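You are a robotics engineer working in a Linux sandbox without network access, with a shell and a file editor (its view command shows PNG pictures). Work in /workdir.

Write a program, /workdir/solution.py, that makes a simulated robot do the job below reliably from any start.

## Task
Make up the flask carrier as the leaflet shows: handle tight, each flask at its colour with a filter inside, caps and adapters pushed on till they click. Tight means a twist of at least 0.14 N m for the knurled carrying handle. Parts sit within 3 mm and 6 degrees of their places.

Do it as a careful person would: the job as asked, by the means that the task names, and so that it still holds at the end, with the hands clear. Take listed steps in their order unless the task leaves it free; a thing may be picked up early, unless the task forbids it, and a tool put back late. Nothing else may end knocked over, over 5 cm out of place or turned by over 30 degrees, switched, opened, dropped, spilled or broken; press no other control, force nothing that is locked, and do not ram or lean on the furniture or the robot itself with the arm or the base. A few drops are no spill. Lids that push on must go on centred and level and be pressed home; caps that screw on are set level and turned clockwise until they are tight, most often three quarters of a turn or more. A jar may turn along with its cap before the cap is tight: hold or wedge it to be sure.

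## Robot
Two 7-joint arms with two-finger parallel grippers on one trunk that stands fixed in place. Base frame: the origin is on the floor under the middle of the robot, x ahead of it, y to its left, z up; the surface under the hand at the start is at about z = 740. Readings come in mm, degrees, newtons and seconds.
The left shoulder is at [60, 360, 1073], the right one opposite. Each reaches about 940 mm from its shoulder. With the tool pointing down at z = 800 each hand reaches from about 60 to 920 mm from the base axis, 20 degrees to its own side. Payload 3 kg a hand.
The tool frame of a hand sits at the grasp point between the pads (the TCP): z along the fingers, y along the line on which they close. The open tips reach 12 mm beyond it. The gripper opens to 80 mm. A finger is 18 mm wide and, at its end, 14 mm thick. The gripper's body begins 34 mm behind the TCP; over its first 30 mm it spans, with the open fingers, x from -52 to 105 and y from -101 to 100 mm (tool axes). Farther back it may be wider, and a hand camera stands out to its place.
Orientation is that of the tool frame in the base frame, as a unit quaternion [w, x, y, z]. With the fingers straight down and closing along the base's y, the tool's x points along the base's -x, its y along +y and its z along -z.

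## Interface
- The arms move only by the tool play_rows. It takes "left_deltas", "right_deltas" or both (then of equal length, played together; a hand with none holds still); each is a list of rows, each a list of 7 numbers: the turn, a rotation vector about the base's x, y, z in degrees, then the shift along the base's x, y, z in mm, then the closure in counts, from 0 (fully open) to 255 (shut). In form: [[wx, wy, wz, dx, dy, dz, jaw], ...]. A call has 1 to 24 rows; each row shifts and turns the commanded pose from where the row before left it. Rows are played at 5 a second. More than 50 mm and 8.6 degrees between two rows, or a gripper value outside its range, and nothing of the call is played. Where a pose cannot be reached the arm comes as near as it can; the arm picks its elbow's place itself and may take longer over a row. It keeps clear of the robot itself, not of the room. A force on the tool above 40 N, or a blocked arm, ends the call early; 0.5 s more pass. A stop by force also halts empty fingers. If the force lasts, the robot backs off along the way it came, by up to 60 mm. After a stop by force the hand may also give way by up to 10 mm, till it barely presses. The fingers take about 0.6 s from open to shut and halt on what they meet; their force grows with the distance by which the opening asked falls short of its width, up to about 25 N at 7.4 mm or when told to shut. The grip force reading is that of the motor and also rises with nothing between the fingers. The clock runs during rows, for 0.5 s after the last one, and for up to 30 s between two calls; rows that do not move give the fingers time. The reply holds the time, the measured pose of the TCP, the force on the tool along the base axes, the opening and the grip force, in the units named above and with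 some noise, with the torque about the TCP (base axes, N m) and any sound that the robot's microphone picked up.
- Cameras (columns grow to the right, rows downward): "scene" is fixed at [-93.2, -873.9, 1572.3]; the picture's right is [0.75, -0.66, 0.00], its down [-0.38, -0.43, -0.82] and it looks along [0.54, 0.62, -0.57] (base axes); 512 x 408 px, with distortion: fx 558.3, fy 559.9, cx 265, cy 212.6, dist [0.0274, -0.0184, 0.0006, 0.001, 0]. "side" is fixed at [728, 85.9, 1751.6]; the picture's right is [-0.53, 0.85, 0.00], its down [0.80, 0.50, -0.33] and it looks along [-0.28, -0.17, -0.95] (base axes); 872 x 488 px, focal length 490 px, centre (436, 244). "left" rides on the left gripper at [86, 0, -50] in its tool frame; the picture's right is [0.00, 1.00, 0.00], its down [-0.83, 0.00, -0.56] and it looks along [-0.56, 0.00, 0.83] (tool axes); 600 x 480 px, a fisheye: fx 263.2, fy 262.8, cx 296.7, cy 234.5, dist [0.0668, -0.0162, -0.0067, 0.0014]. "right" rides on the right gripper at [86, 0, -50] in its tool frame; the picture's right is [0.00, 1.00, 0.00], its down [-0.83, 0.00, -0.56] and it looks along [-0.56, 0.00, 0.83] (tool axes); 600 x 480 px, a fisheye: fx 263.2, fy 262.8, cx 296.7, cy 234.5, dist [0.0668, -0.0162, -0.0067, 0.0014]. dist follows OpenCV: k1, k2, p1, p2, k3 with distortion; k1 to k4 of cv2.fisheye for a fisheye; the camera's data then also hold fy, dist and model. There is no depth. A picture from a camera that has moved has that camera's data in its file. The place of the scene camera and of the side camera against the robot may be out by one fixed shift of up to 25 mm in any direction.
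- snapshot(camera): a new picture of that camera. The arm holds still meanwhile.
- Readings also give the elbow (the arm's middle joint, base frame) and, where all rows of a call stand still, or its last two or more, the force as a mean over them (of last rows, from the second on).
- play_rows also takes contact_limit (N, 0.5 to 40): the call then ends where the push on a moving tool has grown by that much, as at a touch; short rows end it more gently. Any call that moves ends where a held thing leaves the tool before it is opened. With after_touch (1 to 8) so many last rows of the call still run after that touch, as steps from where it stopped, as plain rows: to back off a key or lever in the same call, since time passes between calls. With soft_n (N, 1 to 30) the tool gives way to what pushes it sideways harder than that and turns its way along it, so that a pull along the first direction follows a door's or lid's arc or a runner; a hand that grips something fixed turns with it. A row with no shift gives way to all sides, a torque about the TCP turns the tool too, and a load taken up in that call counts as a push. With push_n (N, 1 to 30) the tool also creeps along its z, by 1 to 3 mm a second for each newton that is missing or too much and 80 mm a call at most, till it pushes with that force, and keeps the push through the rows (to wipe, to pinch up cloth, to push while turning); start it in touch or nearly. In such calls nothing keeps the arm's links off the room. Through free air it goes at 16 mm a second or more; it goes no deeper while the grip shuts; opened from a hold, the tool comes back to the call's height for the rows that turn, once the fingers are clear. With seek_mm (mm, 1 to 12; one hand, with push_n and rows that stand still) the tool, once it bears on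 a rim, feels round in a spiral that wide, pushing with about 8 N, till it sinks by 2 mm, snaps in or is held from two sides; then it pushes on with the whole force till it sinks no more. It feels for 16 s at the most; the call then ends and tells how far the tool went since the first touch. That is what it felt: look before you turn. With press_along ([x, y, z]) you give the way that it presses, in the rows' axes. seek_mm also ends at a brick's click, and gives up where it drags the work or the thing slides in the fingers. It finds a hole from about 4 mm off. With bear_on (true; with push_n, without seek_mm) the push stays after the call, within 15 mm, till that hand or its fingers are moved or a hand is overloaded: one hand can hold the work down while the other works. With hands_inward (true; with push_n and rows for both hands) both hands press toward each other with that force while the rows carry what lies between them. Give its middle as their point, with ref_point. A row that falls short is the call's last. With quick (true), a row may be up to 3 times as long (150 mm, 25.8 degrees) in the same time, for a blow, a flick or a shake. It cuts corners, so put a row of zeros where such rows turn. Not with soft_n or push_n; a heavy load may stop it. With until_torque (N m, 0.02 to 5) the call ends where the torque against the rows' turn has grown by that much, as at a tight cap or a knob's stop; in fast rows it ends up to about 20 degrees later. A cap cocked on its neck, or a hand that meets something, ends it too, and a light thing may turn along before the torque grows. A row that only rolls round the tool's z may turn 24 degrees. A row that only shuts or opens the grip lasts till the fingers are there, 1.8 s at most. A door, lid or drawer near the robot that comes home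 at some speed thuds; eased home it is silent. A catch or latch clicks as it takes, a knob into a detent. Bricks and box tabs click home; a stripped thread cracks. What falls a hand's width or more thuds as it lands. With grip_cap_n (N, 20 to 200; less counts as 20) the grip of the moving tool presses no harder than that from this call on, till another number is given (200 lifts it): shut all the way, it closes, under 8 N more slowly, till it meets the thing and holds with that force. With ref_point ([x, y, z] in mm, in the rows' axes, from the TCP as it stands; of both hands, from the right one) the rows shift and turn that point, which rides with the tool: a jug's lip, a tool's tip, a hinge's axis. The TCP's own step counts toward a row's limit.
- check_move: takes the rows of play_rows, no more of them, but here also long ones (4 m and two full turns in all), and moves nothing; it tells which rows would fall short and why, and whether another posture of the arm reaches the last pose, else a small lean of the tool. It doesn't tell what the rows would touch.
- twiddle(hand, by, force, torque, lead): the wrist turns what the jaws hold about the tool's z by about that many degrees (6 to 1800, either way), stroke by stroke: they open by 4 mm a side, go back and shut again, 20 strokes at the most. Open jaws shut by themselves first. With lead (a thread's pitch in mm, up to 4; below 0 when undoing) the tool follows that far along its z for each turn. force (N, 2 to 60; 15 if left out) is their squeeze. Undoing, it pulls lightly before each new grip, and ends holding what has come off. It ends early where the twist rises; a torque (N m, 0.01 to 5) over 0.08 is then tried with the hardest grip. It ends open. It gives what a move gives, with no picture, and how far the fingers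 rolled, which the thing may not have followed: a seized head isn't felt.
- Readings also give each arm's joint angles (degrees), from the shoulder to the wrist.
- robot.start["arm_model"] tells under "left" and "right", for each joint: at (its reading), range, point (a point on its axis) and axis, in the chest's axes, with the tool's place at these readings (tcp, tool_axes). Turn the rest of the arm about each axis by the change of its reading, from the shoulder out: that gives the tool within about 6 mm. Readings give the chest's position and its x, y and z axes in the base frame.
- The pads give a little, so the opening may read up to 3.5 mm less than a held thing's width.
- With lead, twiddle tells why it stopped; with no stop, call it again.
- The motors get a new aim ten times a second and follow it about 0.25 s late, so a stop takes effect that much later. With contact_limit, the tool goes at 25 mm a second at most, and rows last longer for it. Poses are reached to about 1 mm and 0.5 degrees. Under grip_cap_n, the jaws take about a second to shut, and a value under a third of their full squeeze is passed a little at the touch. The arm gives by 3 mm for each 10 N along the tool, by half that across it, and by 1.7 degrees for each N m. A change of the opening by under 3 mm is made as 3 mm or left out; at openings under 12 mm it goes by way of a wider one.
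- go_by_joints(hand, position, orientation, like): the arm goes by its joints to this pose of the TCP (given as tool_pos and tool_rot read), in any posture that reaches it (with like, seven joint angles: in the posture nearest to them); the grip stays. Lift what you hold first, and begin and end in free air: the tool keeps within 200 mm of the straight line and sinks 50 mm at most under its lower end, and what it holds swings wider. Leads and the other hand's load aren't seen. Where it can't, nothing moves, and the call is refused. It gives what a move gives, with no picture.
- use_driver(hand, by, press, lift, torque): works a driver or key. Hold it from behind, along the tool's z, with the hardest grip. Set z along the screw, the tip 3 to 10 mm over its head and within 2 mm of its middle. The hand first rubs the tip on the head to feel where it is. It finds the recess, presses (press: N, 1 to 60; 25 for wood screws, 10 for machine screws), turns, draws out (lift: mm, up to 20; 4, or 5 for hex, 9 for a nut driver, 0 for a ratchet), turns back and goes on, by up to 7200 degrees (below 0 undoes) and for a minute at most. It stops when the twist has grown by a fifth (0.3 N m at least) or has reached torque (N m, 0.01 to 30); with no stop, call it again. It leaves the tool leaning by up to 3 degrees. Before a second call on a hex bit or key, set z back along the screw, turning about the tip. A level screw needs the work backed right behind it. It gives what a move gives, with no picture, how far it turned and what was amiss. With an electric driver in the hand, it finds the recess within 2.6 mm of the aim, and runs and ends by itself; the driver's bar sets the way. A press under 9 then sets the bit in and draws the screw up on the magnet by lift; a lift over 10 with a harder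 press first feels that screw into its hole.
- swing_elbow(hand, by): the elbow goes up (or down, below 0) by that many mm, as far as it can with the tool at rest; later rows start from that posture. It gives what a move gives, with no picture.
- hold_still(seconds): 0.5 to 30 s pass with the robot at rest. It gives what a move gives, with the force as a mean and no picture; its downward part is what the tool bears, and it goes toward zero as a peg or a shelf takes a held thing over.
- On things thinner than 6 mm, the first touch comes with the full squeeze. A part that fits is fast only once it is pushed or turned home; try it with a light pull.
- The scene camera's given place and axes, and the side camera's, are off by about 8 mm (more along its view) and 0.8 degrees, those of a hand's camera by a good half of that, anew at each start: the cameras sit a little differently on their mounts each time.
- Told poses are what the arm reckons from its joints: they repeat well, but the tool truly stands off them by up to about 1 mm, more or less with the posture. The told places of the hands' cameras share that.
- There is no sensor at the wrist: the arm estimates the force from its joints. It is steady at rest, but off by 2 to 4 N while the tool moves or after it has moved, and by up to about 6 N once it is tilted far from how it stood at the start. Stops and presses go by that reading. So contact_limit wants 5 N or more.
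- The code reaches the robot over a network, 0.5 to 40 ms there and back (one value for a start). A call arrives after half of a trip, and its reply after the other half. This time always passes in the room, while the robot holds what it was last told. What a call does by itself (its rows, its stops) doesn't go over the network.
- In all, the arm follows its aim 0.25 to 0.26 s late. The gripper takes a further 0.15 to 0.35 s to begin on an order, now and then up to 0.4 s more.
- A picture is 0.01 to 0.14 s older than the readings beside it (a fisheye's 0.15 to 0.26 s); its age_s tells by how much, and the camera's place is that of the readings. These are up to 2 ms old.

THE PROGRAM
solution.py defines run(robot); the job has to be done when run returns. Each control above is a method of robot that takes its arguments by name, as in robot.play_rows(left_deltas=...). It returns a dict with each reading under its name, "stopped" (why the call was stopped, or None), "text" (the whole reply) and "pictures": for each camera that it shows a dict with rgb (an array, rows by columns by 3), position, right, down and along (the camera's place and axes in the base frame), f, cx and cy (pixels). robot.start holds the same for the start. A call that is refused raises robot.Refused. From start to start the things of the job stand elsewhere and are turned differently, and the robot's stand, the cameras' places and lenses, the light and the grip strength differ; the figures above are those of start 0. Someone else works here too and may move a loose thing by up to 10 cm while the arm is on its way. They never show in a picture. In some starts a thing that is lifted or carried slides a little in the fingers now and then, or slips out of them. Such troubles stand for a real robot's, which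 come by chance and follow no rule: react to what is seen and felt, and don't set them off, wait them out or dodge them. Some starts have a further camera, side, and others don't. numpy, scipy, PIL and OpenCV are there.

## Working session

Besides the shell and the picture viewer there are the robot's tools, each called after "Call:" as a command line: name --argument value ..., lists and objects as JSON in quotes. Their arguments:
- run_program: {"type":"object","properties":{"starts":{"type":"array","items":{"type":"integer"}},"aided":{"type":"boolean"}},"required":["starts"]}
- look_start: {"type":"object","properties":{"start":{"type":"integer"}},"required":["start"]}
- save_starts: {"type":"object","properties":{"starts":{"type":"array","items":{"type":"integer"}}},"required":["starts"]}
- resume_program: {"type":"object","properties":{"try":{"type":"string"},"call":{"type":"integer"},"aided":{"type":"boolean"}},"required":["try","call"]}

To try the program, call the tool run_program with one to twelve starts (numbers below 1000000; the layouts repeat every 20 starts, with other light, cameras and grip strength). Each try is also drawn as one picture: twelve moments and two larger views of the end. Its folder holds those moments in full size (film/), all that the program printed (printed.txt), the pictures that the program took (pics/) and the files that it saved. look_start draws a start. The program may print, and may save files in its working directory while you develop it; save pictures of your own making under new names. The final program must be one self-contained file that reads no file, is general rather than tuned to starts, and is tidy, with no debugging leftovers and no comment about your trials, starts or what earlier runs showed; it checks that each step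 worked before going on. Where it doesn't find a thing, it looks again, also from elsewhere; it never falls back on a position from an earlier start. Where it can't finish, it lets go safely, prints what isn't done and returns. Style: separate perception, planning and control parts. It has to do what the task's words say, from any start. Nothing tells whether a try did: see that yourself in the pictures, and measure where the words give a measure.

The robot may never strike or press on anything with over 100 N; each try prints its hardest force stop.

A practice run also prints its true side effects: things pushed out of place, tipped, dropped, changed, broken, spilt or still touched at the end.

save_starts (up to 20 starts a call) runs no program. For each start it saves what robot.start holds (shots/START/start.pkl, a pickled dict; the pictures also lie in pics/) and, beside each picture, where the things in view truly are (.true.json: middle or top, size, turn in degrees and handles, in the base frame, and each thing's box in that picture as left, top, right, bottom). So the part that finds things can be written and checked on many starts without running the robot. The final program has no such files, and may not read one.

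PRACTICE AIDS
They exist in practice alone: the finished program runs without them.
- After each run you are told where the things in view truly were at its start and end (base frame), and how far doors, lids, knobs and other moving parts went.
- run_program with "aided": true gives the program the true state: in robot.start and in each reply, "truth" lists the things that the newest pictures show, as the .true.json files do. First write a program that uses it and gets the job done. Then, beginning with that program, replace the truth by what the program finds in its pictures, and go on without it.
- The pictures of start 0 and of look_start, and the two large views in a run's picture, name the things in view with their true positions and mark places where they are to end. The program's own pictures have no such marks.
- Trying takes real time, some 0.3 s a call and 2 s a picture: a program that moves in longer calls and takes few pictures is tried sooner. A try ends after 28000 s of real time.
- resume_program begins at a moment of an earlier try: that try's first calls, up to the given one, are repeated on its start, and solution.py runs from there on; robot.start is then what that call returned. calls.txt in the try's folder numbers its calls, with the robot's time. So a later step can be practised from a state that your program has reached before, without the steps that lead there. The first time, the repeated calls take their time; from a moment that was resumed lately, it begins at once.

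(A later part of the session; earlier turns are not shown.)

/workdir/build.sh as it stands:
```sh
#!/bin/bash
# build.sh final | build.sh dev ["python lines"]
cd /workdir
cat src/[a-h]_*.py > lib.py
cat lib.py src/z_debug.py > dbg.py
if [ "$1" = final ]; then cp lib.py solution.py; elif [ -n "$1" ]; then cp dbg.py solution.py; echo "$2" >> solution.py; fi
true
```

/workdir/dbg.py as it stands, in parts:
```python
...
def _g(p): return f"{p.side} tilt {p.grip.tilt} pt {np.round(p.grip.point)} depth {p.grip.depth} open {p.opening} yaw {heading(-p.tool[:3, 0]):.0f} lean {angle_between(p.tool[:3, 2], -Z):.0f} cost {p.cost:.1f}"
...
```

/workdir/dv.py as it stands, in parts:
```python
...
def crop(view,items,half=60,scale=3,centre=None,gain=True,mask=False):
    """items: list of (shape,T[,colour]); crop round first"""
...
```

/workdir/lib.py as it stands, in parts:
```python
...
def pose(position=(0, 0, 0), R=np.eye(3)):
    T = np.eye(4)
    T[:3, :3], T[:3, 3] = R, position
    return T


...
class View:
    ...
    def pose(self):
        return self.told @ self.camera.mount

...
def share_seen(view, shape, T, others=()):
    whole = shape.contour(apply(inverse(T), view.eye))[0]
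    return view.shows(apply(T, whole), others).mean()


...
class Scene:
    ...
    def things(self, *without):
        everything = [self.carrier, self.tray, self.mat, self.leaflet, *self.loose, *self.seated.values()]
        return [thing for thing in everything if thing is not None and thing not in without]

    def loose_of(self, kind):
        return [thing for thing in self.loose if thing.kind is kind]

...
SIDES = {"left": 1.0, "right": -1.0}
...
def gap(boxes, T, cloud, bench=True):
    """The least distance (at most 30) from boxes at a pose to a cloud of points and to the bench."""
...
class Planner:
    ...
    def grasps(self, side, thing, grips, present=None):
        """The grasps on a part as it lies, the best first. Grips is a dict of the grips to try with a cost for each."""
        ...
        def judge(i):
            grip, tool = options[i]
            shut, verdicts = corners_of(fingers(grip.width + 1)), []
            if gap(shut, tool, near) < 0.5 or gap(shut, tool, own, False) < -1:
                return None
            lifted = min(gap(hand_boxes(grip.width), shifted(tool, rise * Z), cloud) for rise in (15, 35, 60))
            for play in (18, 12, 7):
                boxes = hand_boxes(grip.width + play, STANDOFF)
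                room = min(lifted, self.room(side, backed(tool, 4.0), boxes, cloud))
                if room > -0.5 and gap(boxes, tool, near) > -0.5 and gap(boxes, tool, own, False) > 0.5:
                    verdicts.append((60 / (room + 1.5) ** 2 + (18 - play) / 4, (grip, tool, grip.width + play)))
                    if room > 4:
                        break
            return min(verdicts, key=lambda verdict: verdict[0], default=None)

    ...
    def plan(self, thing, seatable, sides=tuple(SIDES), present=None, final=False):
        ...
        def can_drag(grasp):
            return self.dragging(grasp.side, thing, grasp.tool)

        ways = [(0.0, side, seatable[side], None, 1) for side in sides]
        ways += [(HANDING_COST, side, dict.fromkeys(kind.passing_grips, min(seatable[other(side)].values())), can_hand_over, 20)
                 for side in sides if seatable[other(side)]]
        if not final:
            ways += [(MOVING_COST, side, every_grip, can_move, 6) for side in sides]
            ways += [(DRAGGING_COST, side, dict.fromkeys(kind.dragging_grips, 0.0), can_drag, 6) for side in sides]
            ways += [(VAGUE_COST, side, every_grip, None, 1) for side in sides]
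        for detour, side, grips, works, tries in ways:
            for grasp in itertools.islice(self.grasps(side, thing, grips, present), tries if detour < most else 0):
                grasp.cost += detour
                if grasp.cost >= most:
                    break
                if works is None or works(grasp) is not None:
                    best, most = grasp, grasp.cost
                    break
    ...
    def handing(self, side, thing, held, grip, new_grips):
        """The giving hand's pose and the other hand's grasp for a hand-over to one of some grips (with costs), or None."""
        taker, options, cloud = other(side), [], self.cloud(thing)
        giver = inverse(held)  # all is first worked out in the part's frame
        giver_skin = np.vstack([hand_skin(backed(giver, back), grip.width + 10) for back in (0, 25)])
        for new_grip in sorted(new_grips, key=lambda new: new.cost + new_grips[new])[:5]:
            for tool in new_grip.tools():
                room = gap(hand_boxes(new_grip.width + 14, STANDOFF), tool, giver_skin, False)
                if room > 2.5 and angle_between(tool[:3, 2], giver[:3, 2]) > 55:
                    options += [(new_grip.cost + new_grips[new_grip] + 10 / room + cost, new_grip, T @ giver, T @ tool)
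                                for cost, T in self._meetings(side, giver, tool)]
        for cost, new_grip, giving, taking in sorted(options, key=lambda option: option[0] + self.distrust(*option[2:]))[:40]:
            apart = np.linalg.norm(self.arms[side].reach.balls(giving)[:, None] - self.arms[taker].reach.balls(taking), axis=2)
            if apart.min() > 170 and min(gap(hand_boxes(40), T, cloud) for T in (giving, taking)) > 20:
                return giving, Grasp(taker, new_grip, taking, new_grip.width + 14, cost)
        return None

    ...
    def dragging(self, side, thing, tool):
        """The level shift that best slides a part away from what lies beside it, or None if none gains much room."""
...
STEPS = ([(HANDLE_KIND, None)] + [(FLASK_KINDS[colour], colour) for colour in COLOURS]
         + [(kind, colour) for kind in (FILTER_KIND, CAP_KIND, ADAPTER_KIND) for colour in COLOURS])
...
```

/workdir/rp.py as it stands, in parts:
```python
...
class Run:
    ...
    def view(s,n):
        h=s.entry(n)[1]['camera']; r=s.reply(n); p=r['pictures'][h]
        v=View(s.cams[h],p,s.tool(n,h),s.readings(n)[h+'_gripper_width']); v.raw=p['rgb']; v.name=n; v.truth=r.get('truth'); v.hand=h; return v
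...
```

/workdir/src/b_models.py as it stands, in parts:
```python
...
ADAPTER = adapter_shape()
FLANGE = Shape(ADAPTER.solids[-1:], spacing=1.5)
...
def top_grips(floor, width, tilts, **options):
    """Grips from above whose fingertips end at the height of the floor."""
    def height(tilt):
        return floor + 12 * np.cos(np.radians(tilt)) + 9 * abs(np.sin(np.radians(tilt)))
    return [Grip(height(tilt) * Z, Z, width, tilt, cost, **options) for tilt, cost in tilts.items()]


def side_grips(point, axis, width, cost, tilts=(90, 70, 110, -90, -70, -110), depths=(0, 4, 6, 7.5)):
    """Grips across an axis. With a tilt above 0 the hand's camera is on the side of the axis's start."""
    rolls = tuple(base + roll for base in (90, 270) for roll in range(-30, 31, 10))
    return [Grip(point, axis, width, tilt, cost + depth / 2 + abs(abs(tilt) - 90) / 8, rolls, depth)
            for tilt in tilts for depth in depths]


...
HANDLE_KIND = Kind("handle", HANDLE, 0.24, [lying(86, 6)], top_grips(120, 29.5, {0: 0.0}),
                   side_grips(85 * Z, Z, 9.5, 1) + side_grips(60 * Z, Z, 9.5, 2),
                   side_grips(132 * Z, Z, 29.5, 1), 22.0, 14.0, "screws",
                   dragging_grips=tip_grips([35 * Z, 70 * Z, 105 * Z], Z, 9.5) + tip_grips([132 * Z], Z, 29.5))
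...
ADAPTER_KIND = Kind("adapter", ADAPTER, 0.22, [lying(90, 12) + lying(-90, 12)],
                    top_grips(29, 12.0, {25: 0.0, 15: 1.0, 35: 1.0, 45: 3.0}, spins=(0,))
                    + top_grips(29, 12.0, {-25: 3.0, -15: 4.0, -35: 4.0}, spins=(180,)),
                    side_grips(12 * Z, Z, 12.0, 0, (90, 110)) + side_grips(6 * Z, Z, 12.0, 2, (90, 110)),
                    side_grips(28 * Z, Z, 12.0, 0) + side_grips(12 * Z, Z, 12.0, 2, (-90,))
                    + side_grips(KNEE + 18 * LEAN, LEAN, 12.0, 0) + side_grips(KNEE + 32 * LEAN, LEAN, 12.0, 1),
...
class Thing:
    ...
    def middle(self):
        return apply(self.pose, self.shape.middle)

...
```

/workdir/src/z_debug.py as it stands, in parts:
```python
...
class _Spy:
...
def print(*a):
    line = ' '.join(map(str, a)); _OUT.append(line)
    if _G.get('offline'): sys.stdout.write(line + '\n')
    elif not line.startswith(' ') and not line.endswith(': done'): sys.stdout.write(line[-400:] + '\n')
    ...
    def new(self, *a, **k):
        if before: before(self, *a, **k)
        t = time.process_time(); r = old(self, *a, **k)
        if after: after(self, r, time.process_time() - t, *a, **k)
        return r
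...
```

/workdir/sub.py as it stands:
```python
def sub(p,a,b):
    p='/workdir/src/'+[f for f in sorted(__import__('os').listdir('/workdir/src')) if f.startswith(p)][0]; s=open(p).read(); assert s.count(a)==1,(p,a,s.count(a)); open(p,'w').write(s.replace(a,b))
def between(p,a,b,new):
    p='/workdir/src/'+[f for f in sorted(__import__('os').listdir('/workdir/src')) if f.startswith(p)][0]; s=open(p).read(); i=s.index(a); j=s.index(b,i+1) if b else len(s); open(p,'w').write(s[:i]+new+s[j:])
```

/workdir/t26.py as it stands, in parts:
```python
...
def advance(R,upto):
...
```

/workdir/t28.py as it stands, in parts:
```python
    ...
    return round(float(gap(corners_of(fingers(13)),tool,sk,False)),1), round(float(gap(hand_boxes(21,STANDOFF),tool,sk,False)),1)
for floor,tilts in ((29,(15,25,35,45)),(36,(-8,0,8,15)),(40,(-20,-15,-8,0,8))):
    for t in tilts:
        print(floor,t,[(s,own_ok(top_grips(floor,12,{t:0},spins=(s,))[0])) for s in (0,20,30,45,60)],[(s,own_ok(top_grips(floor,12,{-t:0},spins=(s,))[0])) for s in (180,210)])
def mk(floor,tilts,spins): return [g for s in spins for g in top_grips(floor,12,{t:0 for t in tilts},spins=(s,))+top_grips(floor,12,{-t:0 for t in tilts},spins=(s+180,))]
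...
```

```bash
cd /workdir && python3 - <<'EOF'
s=open('t28.py').read()
s=s.replace("((29,(15,25,35,45)),(36,(-8,0,8,15)),(40,(-20,-15,-8,0,8)))","((24,(15,20,25,35,45)),(26,(15,20,25,35,45)),(38,(2,4,6)))").replace("(0,20,30,45,60)","(0,15,25,30,35)")
import re
s=re.sub(r"sets=\{.*\}","sets={'a':mk(29,(15,25,35,45),(0,))+mk(38,(4,),(0,))+mk(25,(22,35),(-30,30)),'b':mk(29,(15,25,35,45),(0,))+mk(38,(4,),(0,))+mk(25,(22,35,45),(-30,30))}",s)
open('t28.py','w').write(s)
EOF
python3 t28.py | sed 's/np.float64//g'
```

```text
24 15 [(0, (0.5, 0.7)), (15, (-0.2, 0.4)), (25, (-1.0, -0.1)), (30, (-1.3, -0.5)), (35, (-1.6, -0.8))] [(180, (0.5, 3.8)), (210, (-1.3, 1.2))]
24 20 [(0, (0.5, 4.5)), (15, (-0.3, 3.1)), (25, (-1.0, 2.0)), (30, (-1.3, 1.5)), (35, (-1.6, 1.1))] [(180, (0.5, 4.5)), (210, (-1.3, 1.5))]
24 25 [(0, (0.5, 4.5)), (15, (-0.3, 3.3)), (25, (-1.0, 2.4)), (30, (-1.3, 1.8)), (35, (-1.6, 1.2))] [(180, (0.5, 4.5)), (210, (-1.3, 1.8))]
24 35 [(0, (0.5, 4.5)), (15, (-0.3, 3.5)), (25, (-1.0, 2.7)), (30, (-1.3, 2.5)), (35, (-1.6, 1.8))] [(180, (0.5, 4.5)), (210, (-1.3, 2.5))]
24 45 [(0, (0.5, 4.5)), (15, (-0.3, 3.7)), (25, (-0.6, 3.0)), (30, (-1.1, 2.7)), (35, (-1.5, 2.4))] [(180, (0.5, 4.5)), (210, (-1.1, 2.7))]
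26 15 [(0, (0.5, 2.7)), (15, (-0.3, 2.3)), (25, (-1.0, 1.8)), (30, (-1.3, 1.1)), (35, (-1.6, 0.2))] [(180, (0.5, 4.5)), (210, (-1.3, 1.1))]
26 20 [(0, (0.5, 4.5)), (15, (-0.3, 3.1)), (25, (-1.0, 1.8)), (30, (-1.3, 1.5)), (35, (-1.6, 0.7))] [(180, (0.5, 4.5)), (210, (-1.3, 1.5))]
26 25 [(0, (0.5, 4.5)), (15, (-0.7, 3.1)), (25, (-1.0, 2.0)), (30, (-1.3, 1.5)), (35, (-1.6, 1.1))] [(180, (0.5, 4.5)), (210, (-1.3, 1.5))]
26 35 [(0, (0.5, 4.5)), (15, (-0.3, 3.3)), (25, (-1.0, 2.5)), (30, (-1.5, 1.9)), (35, (-1.6, 1.5))] [(180, (0.5, 4.5)), (210, (-1.5, 1.9))]
26 45 [(0, (0.5, 4.5)), (15, (-0.3, 3.5)), (25, (-1.0, 2.7)), (30, (-1.3, 2.2)), (35, (-1.6, 1.6))] [(180, (0.5, 4.5)), (210, (-1.3, 2.2))]
38 2 [(0, (0.5, 2.5)), (15, (-1.3, 1.2)), (25, (-2.2, -1.2)), (30, (-2.6, -1.8)), (35, (-3.3, -2.9))] [(180, (0.5, 2.5)), (210, (-2.6, -1.8))]
38 4 [(0, (0.5, 3.7)), (15, (-1.3, 2.1)), (25, (-2.2, -0.1)), (30, (-2.7, -0.7)), (35, (-3.3, -1.8))] [(180, (0.5, 3.7)), (210, (-2.7, -0.7))]
38 6 [(0, (0.5, 4.5)), (15, (-1.3, 2.1)), (25, (-2.2, 0.7)), (30, (-2.5, -0.1)), (35, (-3.3, -1.1))] [(180, (0.5, 4.5)), (210, (-2.5, -0.1))]
(673, 105)
        a  16  12  18  27  40  42  30  19  13  17  27  37  49  54  62  59  66  66  61  59  54  47  39  26
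        b  16  12  18  27  40  42  30  19  13  17  28  39  50  54  62  61  66  66  61  60  54  50  39  30
(673, 0)
        a  34  21  10  10  25  39  52  39  25  10  10  21  33  44  50  57  62  62  67  62  62  57  50  44
        b  36  25  13  10  25  39  52  39  25  10  13  25  36  44  50  57  62  62  67  62  62  57  50  44
(673, -89)
        a  46  36  24  15   9  20  34  46  38  25  17   9  15  29  43  48  55  62  65  67  66  59  60  50
        b  48  37  26  15   9  20  34  46  38  25  17   9  20  34  43  48  55  62  66  67  66  59  60  50
(620, 0)
        a  55  42  32  35  48  62  69  62  48  35  32  42  55  57  63  67  64  66  65  66  64  67  63  57
        b  55  46  36  35  48  62  69  62  48  35  36  46  55  57  63  67  64  66  65  66  64  67  63  57
```

```bash
cd /workdir && cat > e2.py <<'EOF'
from sub import *
sub('b_', '''def side_grips(point''', '''def adapter_grips(floor, leans, spins=(0,)):
    """Grips on an adapter's upright end that lean away from its flange. With a tilt below 0 the camera is over the flange."""
    return [grip for spin in spins for lean, cost in leans.items()
            for grip in top_grips(floor, 12.0, {lean: cost}, spins=(spin,))
            + top_grips(floor, 12.0, {-lean: cost + 3}, spins=(spin + 180,))]


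def side_grips(point''')
between('b_', "                    top_grips(29, 12.0, {25: 0.0", "                    side_grips(12 * Z, Z, 12.0, 0, (90, 110))", '''                    adapter_grips(29, {25: 0.0, 15: 1.0, 35: 1.0, 45: 3.0}) + adapter_grips(38, {3: 4.0})
                    + adapter_grips(27, {20: 4.0, 35: 4.0}, (-30, 30)),
''')
sub('e_', "gap(shut, tool, own, False) < -1:", "gap(shut, tool, own, False) < -1.8:")
sub('e_', "key=lambda new: new.cost + new_grips[new])[:5]", "key=lambda new: new.cost + new_grips[new])[:8]")
sub('e_', "dict.fromkeys(kind.dragging_grips, 0.0), can_drag, 6) for side in sides]", "dict.fromkeys(kind.dragging_grips, 0.0), can_drag, 6)\n                     for side in sides if not thing.in_hole]")
EOF
python3 e2.py && ./build.sh && grep -n "seating_grips + v.passing" src/z_debug.py && cat > t27.py <<'EOF'
from t26 import *
def plot(sc,c,r=170,s=2.5,extra=()):
    im=np.full((int(2*r*s),int(2*r*s),3),255,np.uint8)
    for P,col in [(t.skin,None) for t in sc.things()]+list(extra):
        for p in P[np.argsort(P[:,2])]:
            h=np.clip((p[2]-740)/150,0,1); cv2.circle(im,(int((c[1]-p[1]+r)*s),int((c[0]-p[0]+r)*s)),2,col or (int(255*(1-h)),int(200*(1-abs(2*h**.5-1))),int(255*h)),-1)
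    return im
if __name__=='__main__':
    ims=[]
    for name,n,P in (('019_start48',16,(778,-155)),('019_start56',16,(711,-239)),('018_start45',0,(797,-188))):
        j=advance(Run(name),n); sc=j.scene; ims.append(plot(sc,P,s=1.8)); print([(t.middle,t.tilt) for t in sc.loose if t.kind is STEPS[n][0]])
    cv2.imwrite('v/a.png',np.hstack(ims))
EOF
python3 t27.py
```

```text
16:            for i, g in enumerate(v.seating_grips + v.passing_grips + v.moving_grips + list(v.dragging_grips)): add(f"{name}.g{i}", g)
[(array([ 778.7, -153.7,  749. ]), np.float64(88.29466750127581))]
[(array([ 609.1, -223.6,  752.6]), np.float64(107.10913667035473))]
[(array([ 797. , -188.3,  751.2]), np.float64(85.82502684444309))]
```

View /workdir/v/a.png

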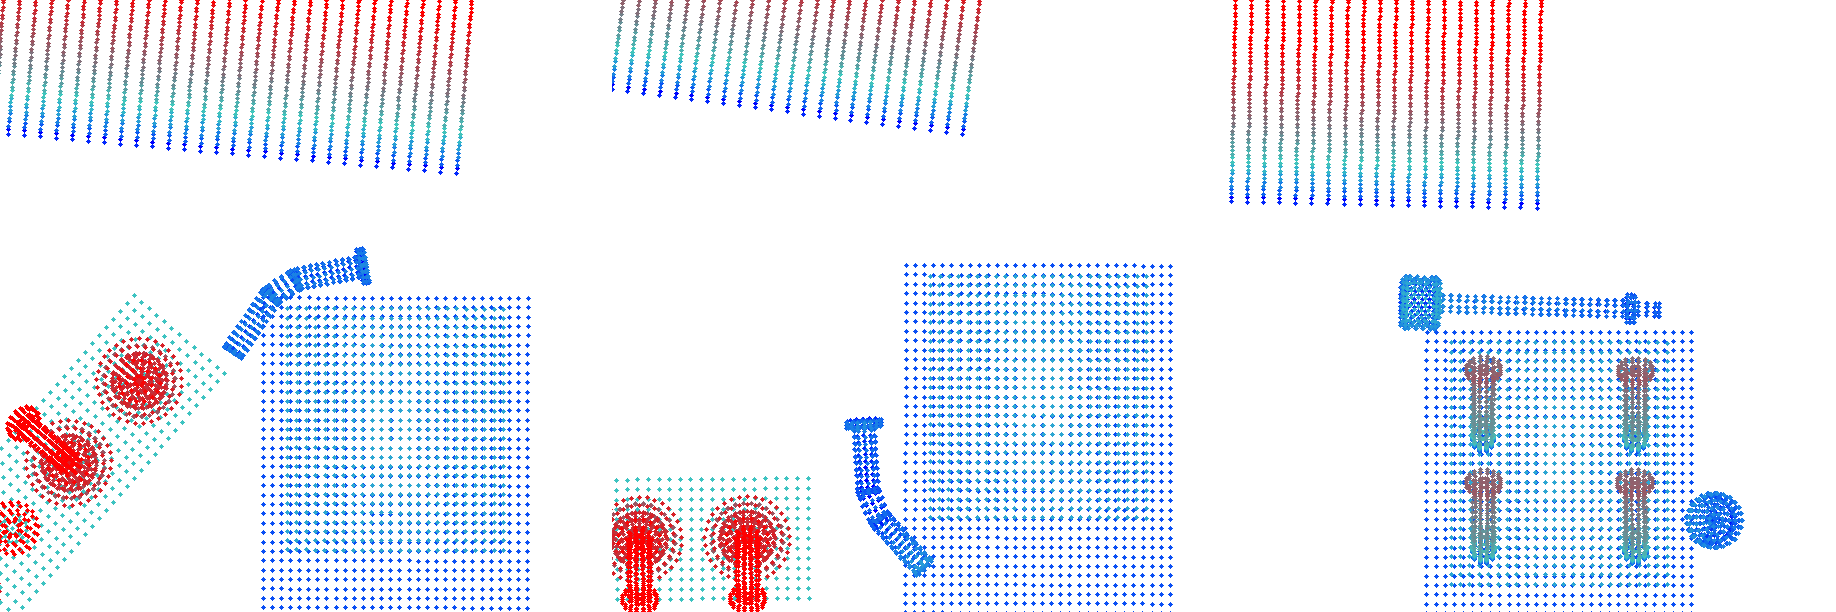

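```bash
cd /workdir && cat > t28.py <<'EOF'
from t26 import *
import time
k=ADAPTER_KIND
for name,P in (('019_start48',(778,-155)),('019_start56',(609,-223)),('019_start56',(711,-239))):
    R=Run(name)
    for n in (0,1,13):
        j=advance(R,n); sc=j.scene
        if n==13: sc.loose=[t for t in sc.loose if not t.in_hole]
        th=min(sc.loose_of(k),key=lambda t:np.linalg.norm(t.middle[:2]-P))
        for label,grips in (('lift',k.passing_grips+k.moving_grips),('drag',k.dragging_grips)):
            gs=sorted([g for s in SIDES for g in itertools.islice(j.planner.grasps(s,th,dict.fromkeys(grips,0)),1)],key=lambda g:g.cost)
            print(name,P,n,label,gs and dbg._g(gs[0]), gs and label=='drag' and j.planner.dragging(gs[0].side,th,gs[0].tool))
EOF
python3 t28.py
```

```text
019_start48 (778, -155) 0 lift [] []
019_start48 (778, -155) 0 drag [] []
019_start48 (778, -155) 1 lift [] []
019_start48 (778, -155) 1 drag [] []
019_start48 (778, -155) 13 lift [] []
019_start48 (778, -155) 13 drag [] []
019_start56 (609, -223) 0 lift right tilt 110 pt [0. 0. 6.] depth 4 open 19.0 yaw 42 lean 3 cost 15.7 False
019_start56 (609, -223) 0 drag right tilt 90 pt [ 0. 23. 70.] depth 11.5 open 19.0 yaw 4 lean 7 cost 11.1 None
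019_start56 (609, -223) 1 lift right tilt 110 pt [0. 0. 6.] depth 4 open 19.0 yaw 42 lean 3 cost 15.7 False
019_start56 (609, -223) 1 drag right tilt 90 pt [ 0. 23. 70.] depth 11.5 open 19.0 yaw 4 lean 7 cost 11.1 None
019_start56 (609, -223) 13 lift right tilt 110 pt [0. 0. 6.] depth 4 open 19.0 yaw 42 lean 3 cost 15.7 False
019_start56 (609, -223) 13 drag [] []
019_start56 (711, -239) 0 lift [] []
019_start56 (711, -239) 0 drag [] []
019_start56 (711, -239) 1 lift [] []
019_start56 (711, -239) 1 drag [] []
019_start56 (711, -239) 13 lift [] []
019_start56 (711, -239) 13 drag [] []
```

```bash
cd /workdir && cat > t28.py <<'EOF'
from t27 import *
rows=[]
for name,P in (('019_start48',(778,-155)),('019_start56',(711,-239)),('019_start42',(721,-224)),('019_start55',(744,-448))):
    R=Run(name); j=advance(R,13); sc=j.scene; sc.loose=[t for t in sc.loose if not t.in_hole]
    th=min(sc.loose_of(ADAPTER_KIND),key=lambda t:np.linalg.norm(t.middle[:2]-P)); print(th.middle,th.tilt)
    vs=[R.view(n) for n in R.snaps[:9]]; vs=[v for v in vs if v.hand=='right']; vs=sorted(vs,key=lambda v:-share_seen(v,ADAPTER,th.pose,R.job(0).scene.things()[:4]+R.job(0).scene.loose_of(HANDLE_KIND))+np.linalg.norm(v.eye-th.middle)/300)[:1]
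    rows.append(np.vstack([plot(sc,P,r=150,s=1.4)]+[crop(v,[(FLANGE,pose(th.middle+1000*Z))],centre=th.middle,half=80,scale=3.5) for v in vs]))
cv2.imwrite('v/a.png',np.hstack(rows))
EOF
python3 t28.py
```

```text
[ 778.7 -153.7  749. ] 88.29466750127581
[ 712.7 -240.5  751.8] 90.15081633328064
[ 721.5 -223.5  749.5] 96.62789493829303
[ 744.  -447.6  746.6] 86.46422880070863
```

View /workdir/v/a.png

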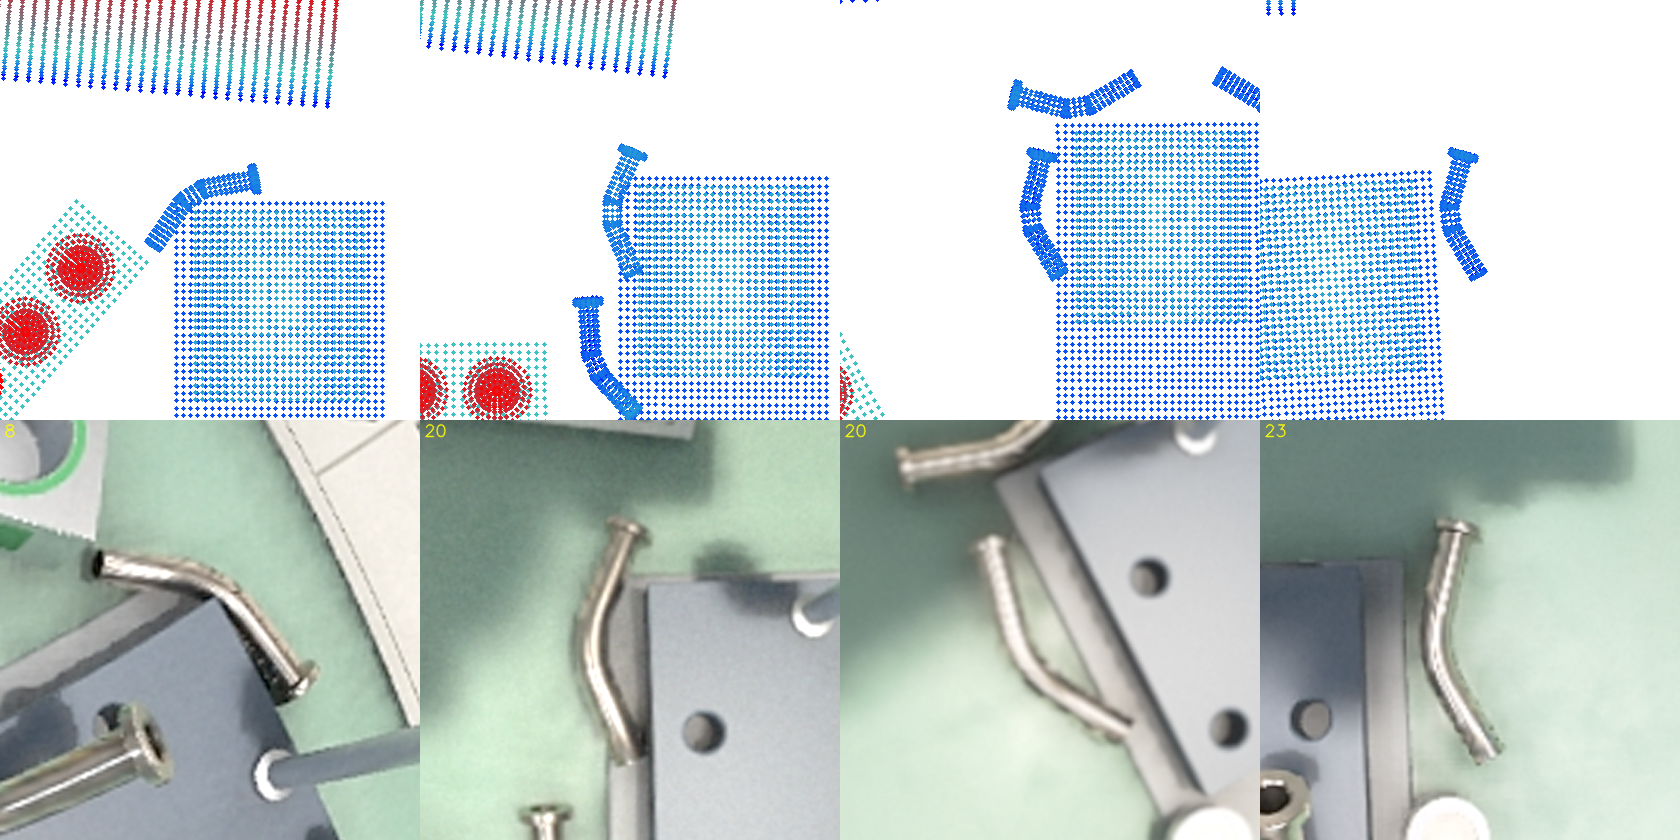

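```bash
cd /workdir; ls; wc -l src/*; cat build.sh
```

```text
build.sh
dbg.py
dev_common.py
dv.py
e1.py
e2.py
explore1.py
lib.py
pics
rp.py
runs
shots
show.sh
solution.py
src
src_bak_1030
src_bak_1120
st.py
start0
sub.py
t1.py
t10.py
t11.py
t12.py
t13.py
t14.py
t15.py
t16.py
t17.py
t18.py
t19.py
t2.py
t20.py
t21.py
t22.py
t23.py
t24.py
t25.py
t26.py
t27.py
t28.py
t3.py
t4.py
t5.py
t5b.py
t6.py
t7.py
t8.py
t9.py
u1.py
v
xlib.py
   105 src/a_geometry.py
   340 src/b_models.py
   371 src/c_perception.py
   219 src/d_scene.py
   392 src/e_planning.py
   218 src/f_control.py
   425 src/g_job.py
   163 src/z_debug.py
  2233 total
#!/bin/bash
# build.sh final | build.sh dev ["python lines"]
cd /workdir
cat src/[a-h]_*.py > lib.py
cat lib.py src/z_debug.py > dbg.py
if [ "$1" = final ]; then cp lib.py solution.py; elif [ -n "$1" ]; then cp dbg.py solution.py; echo "$2" >> solution.py; fi
true
```

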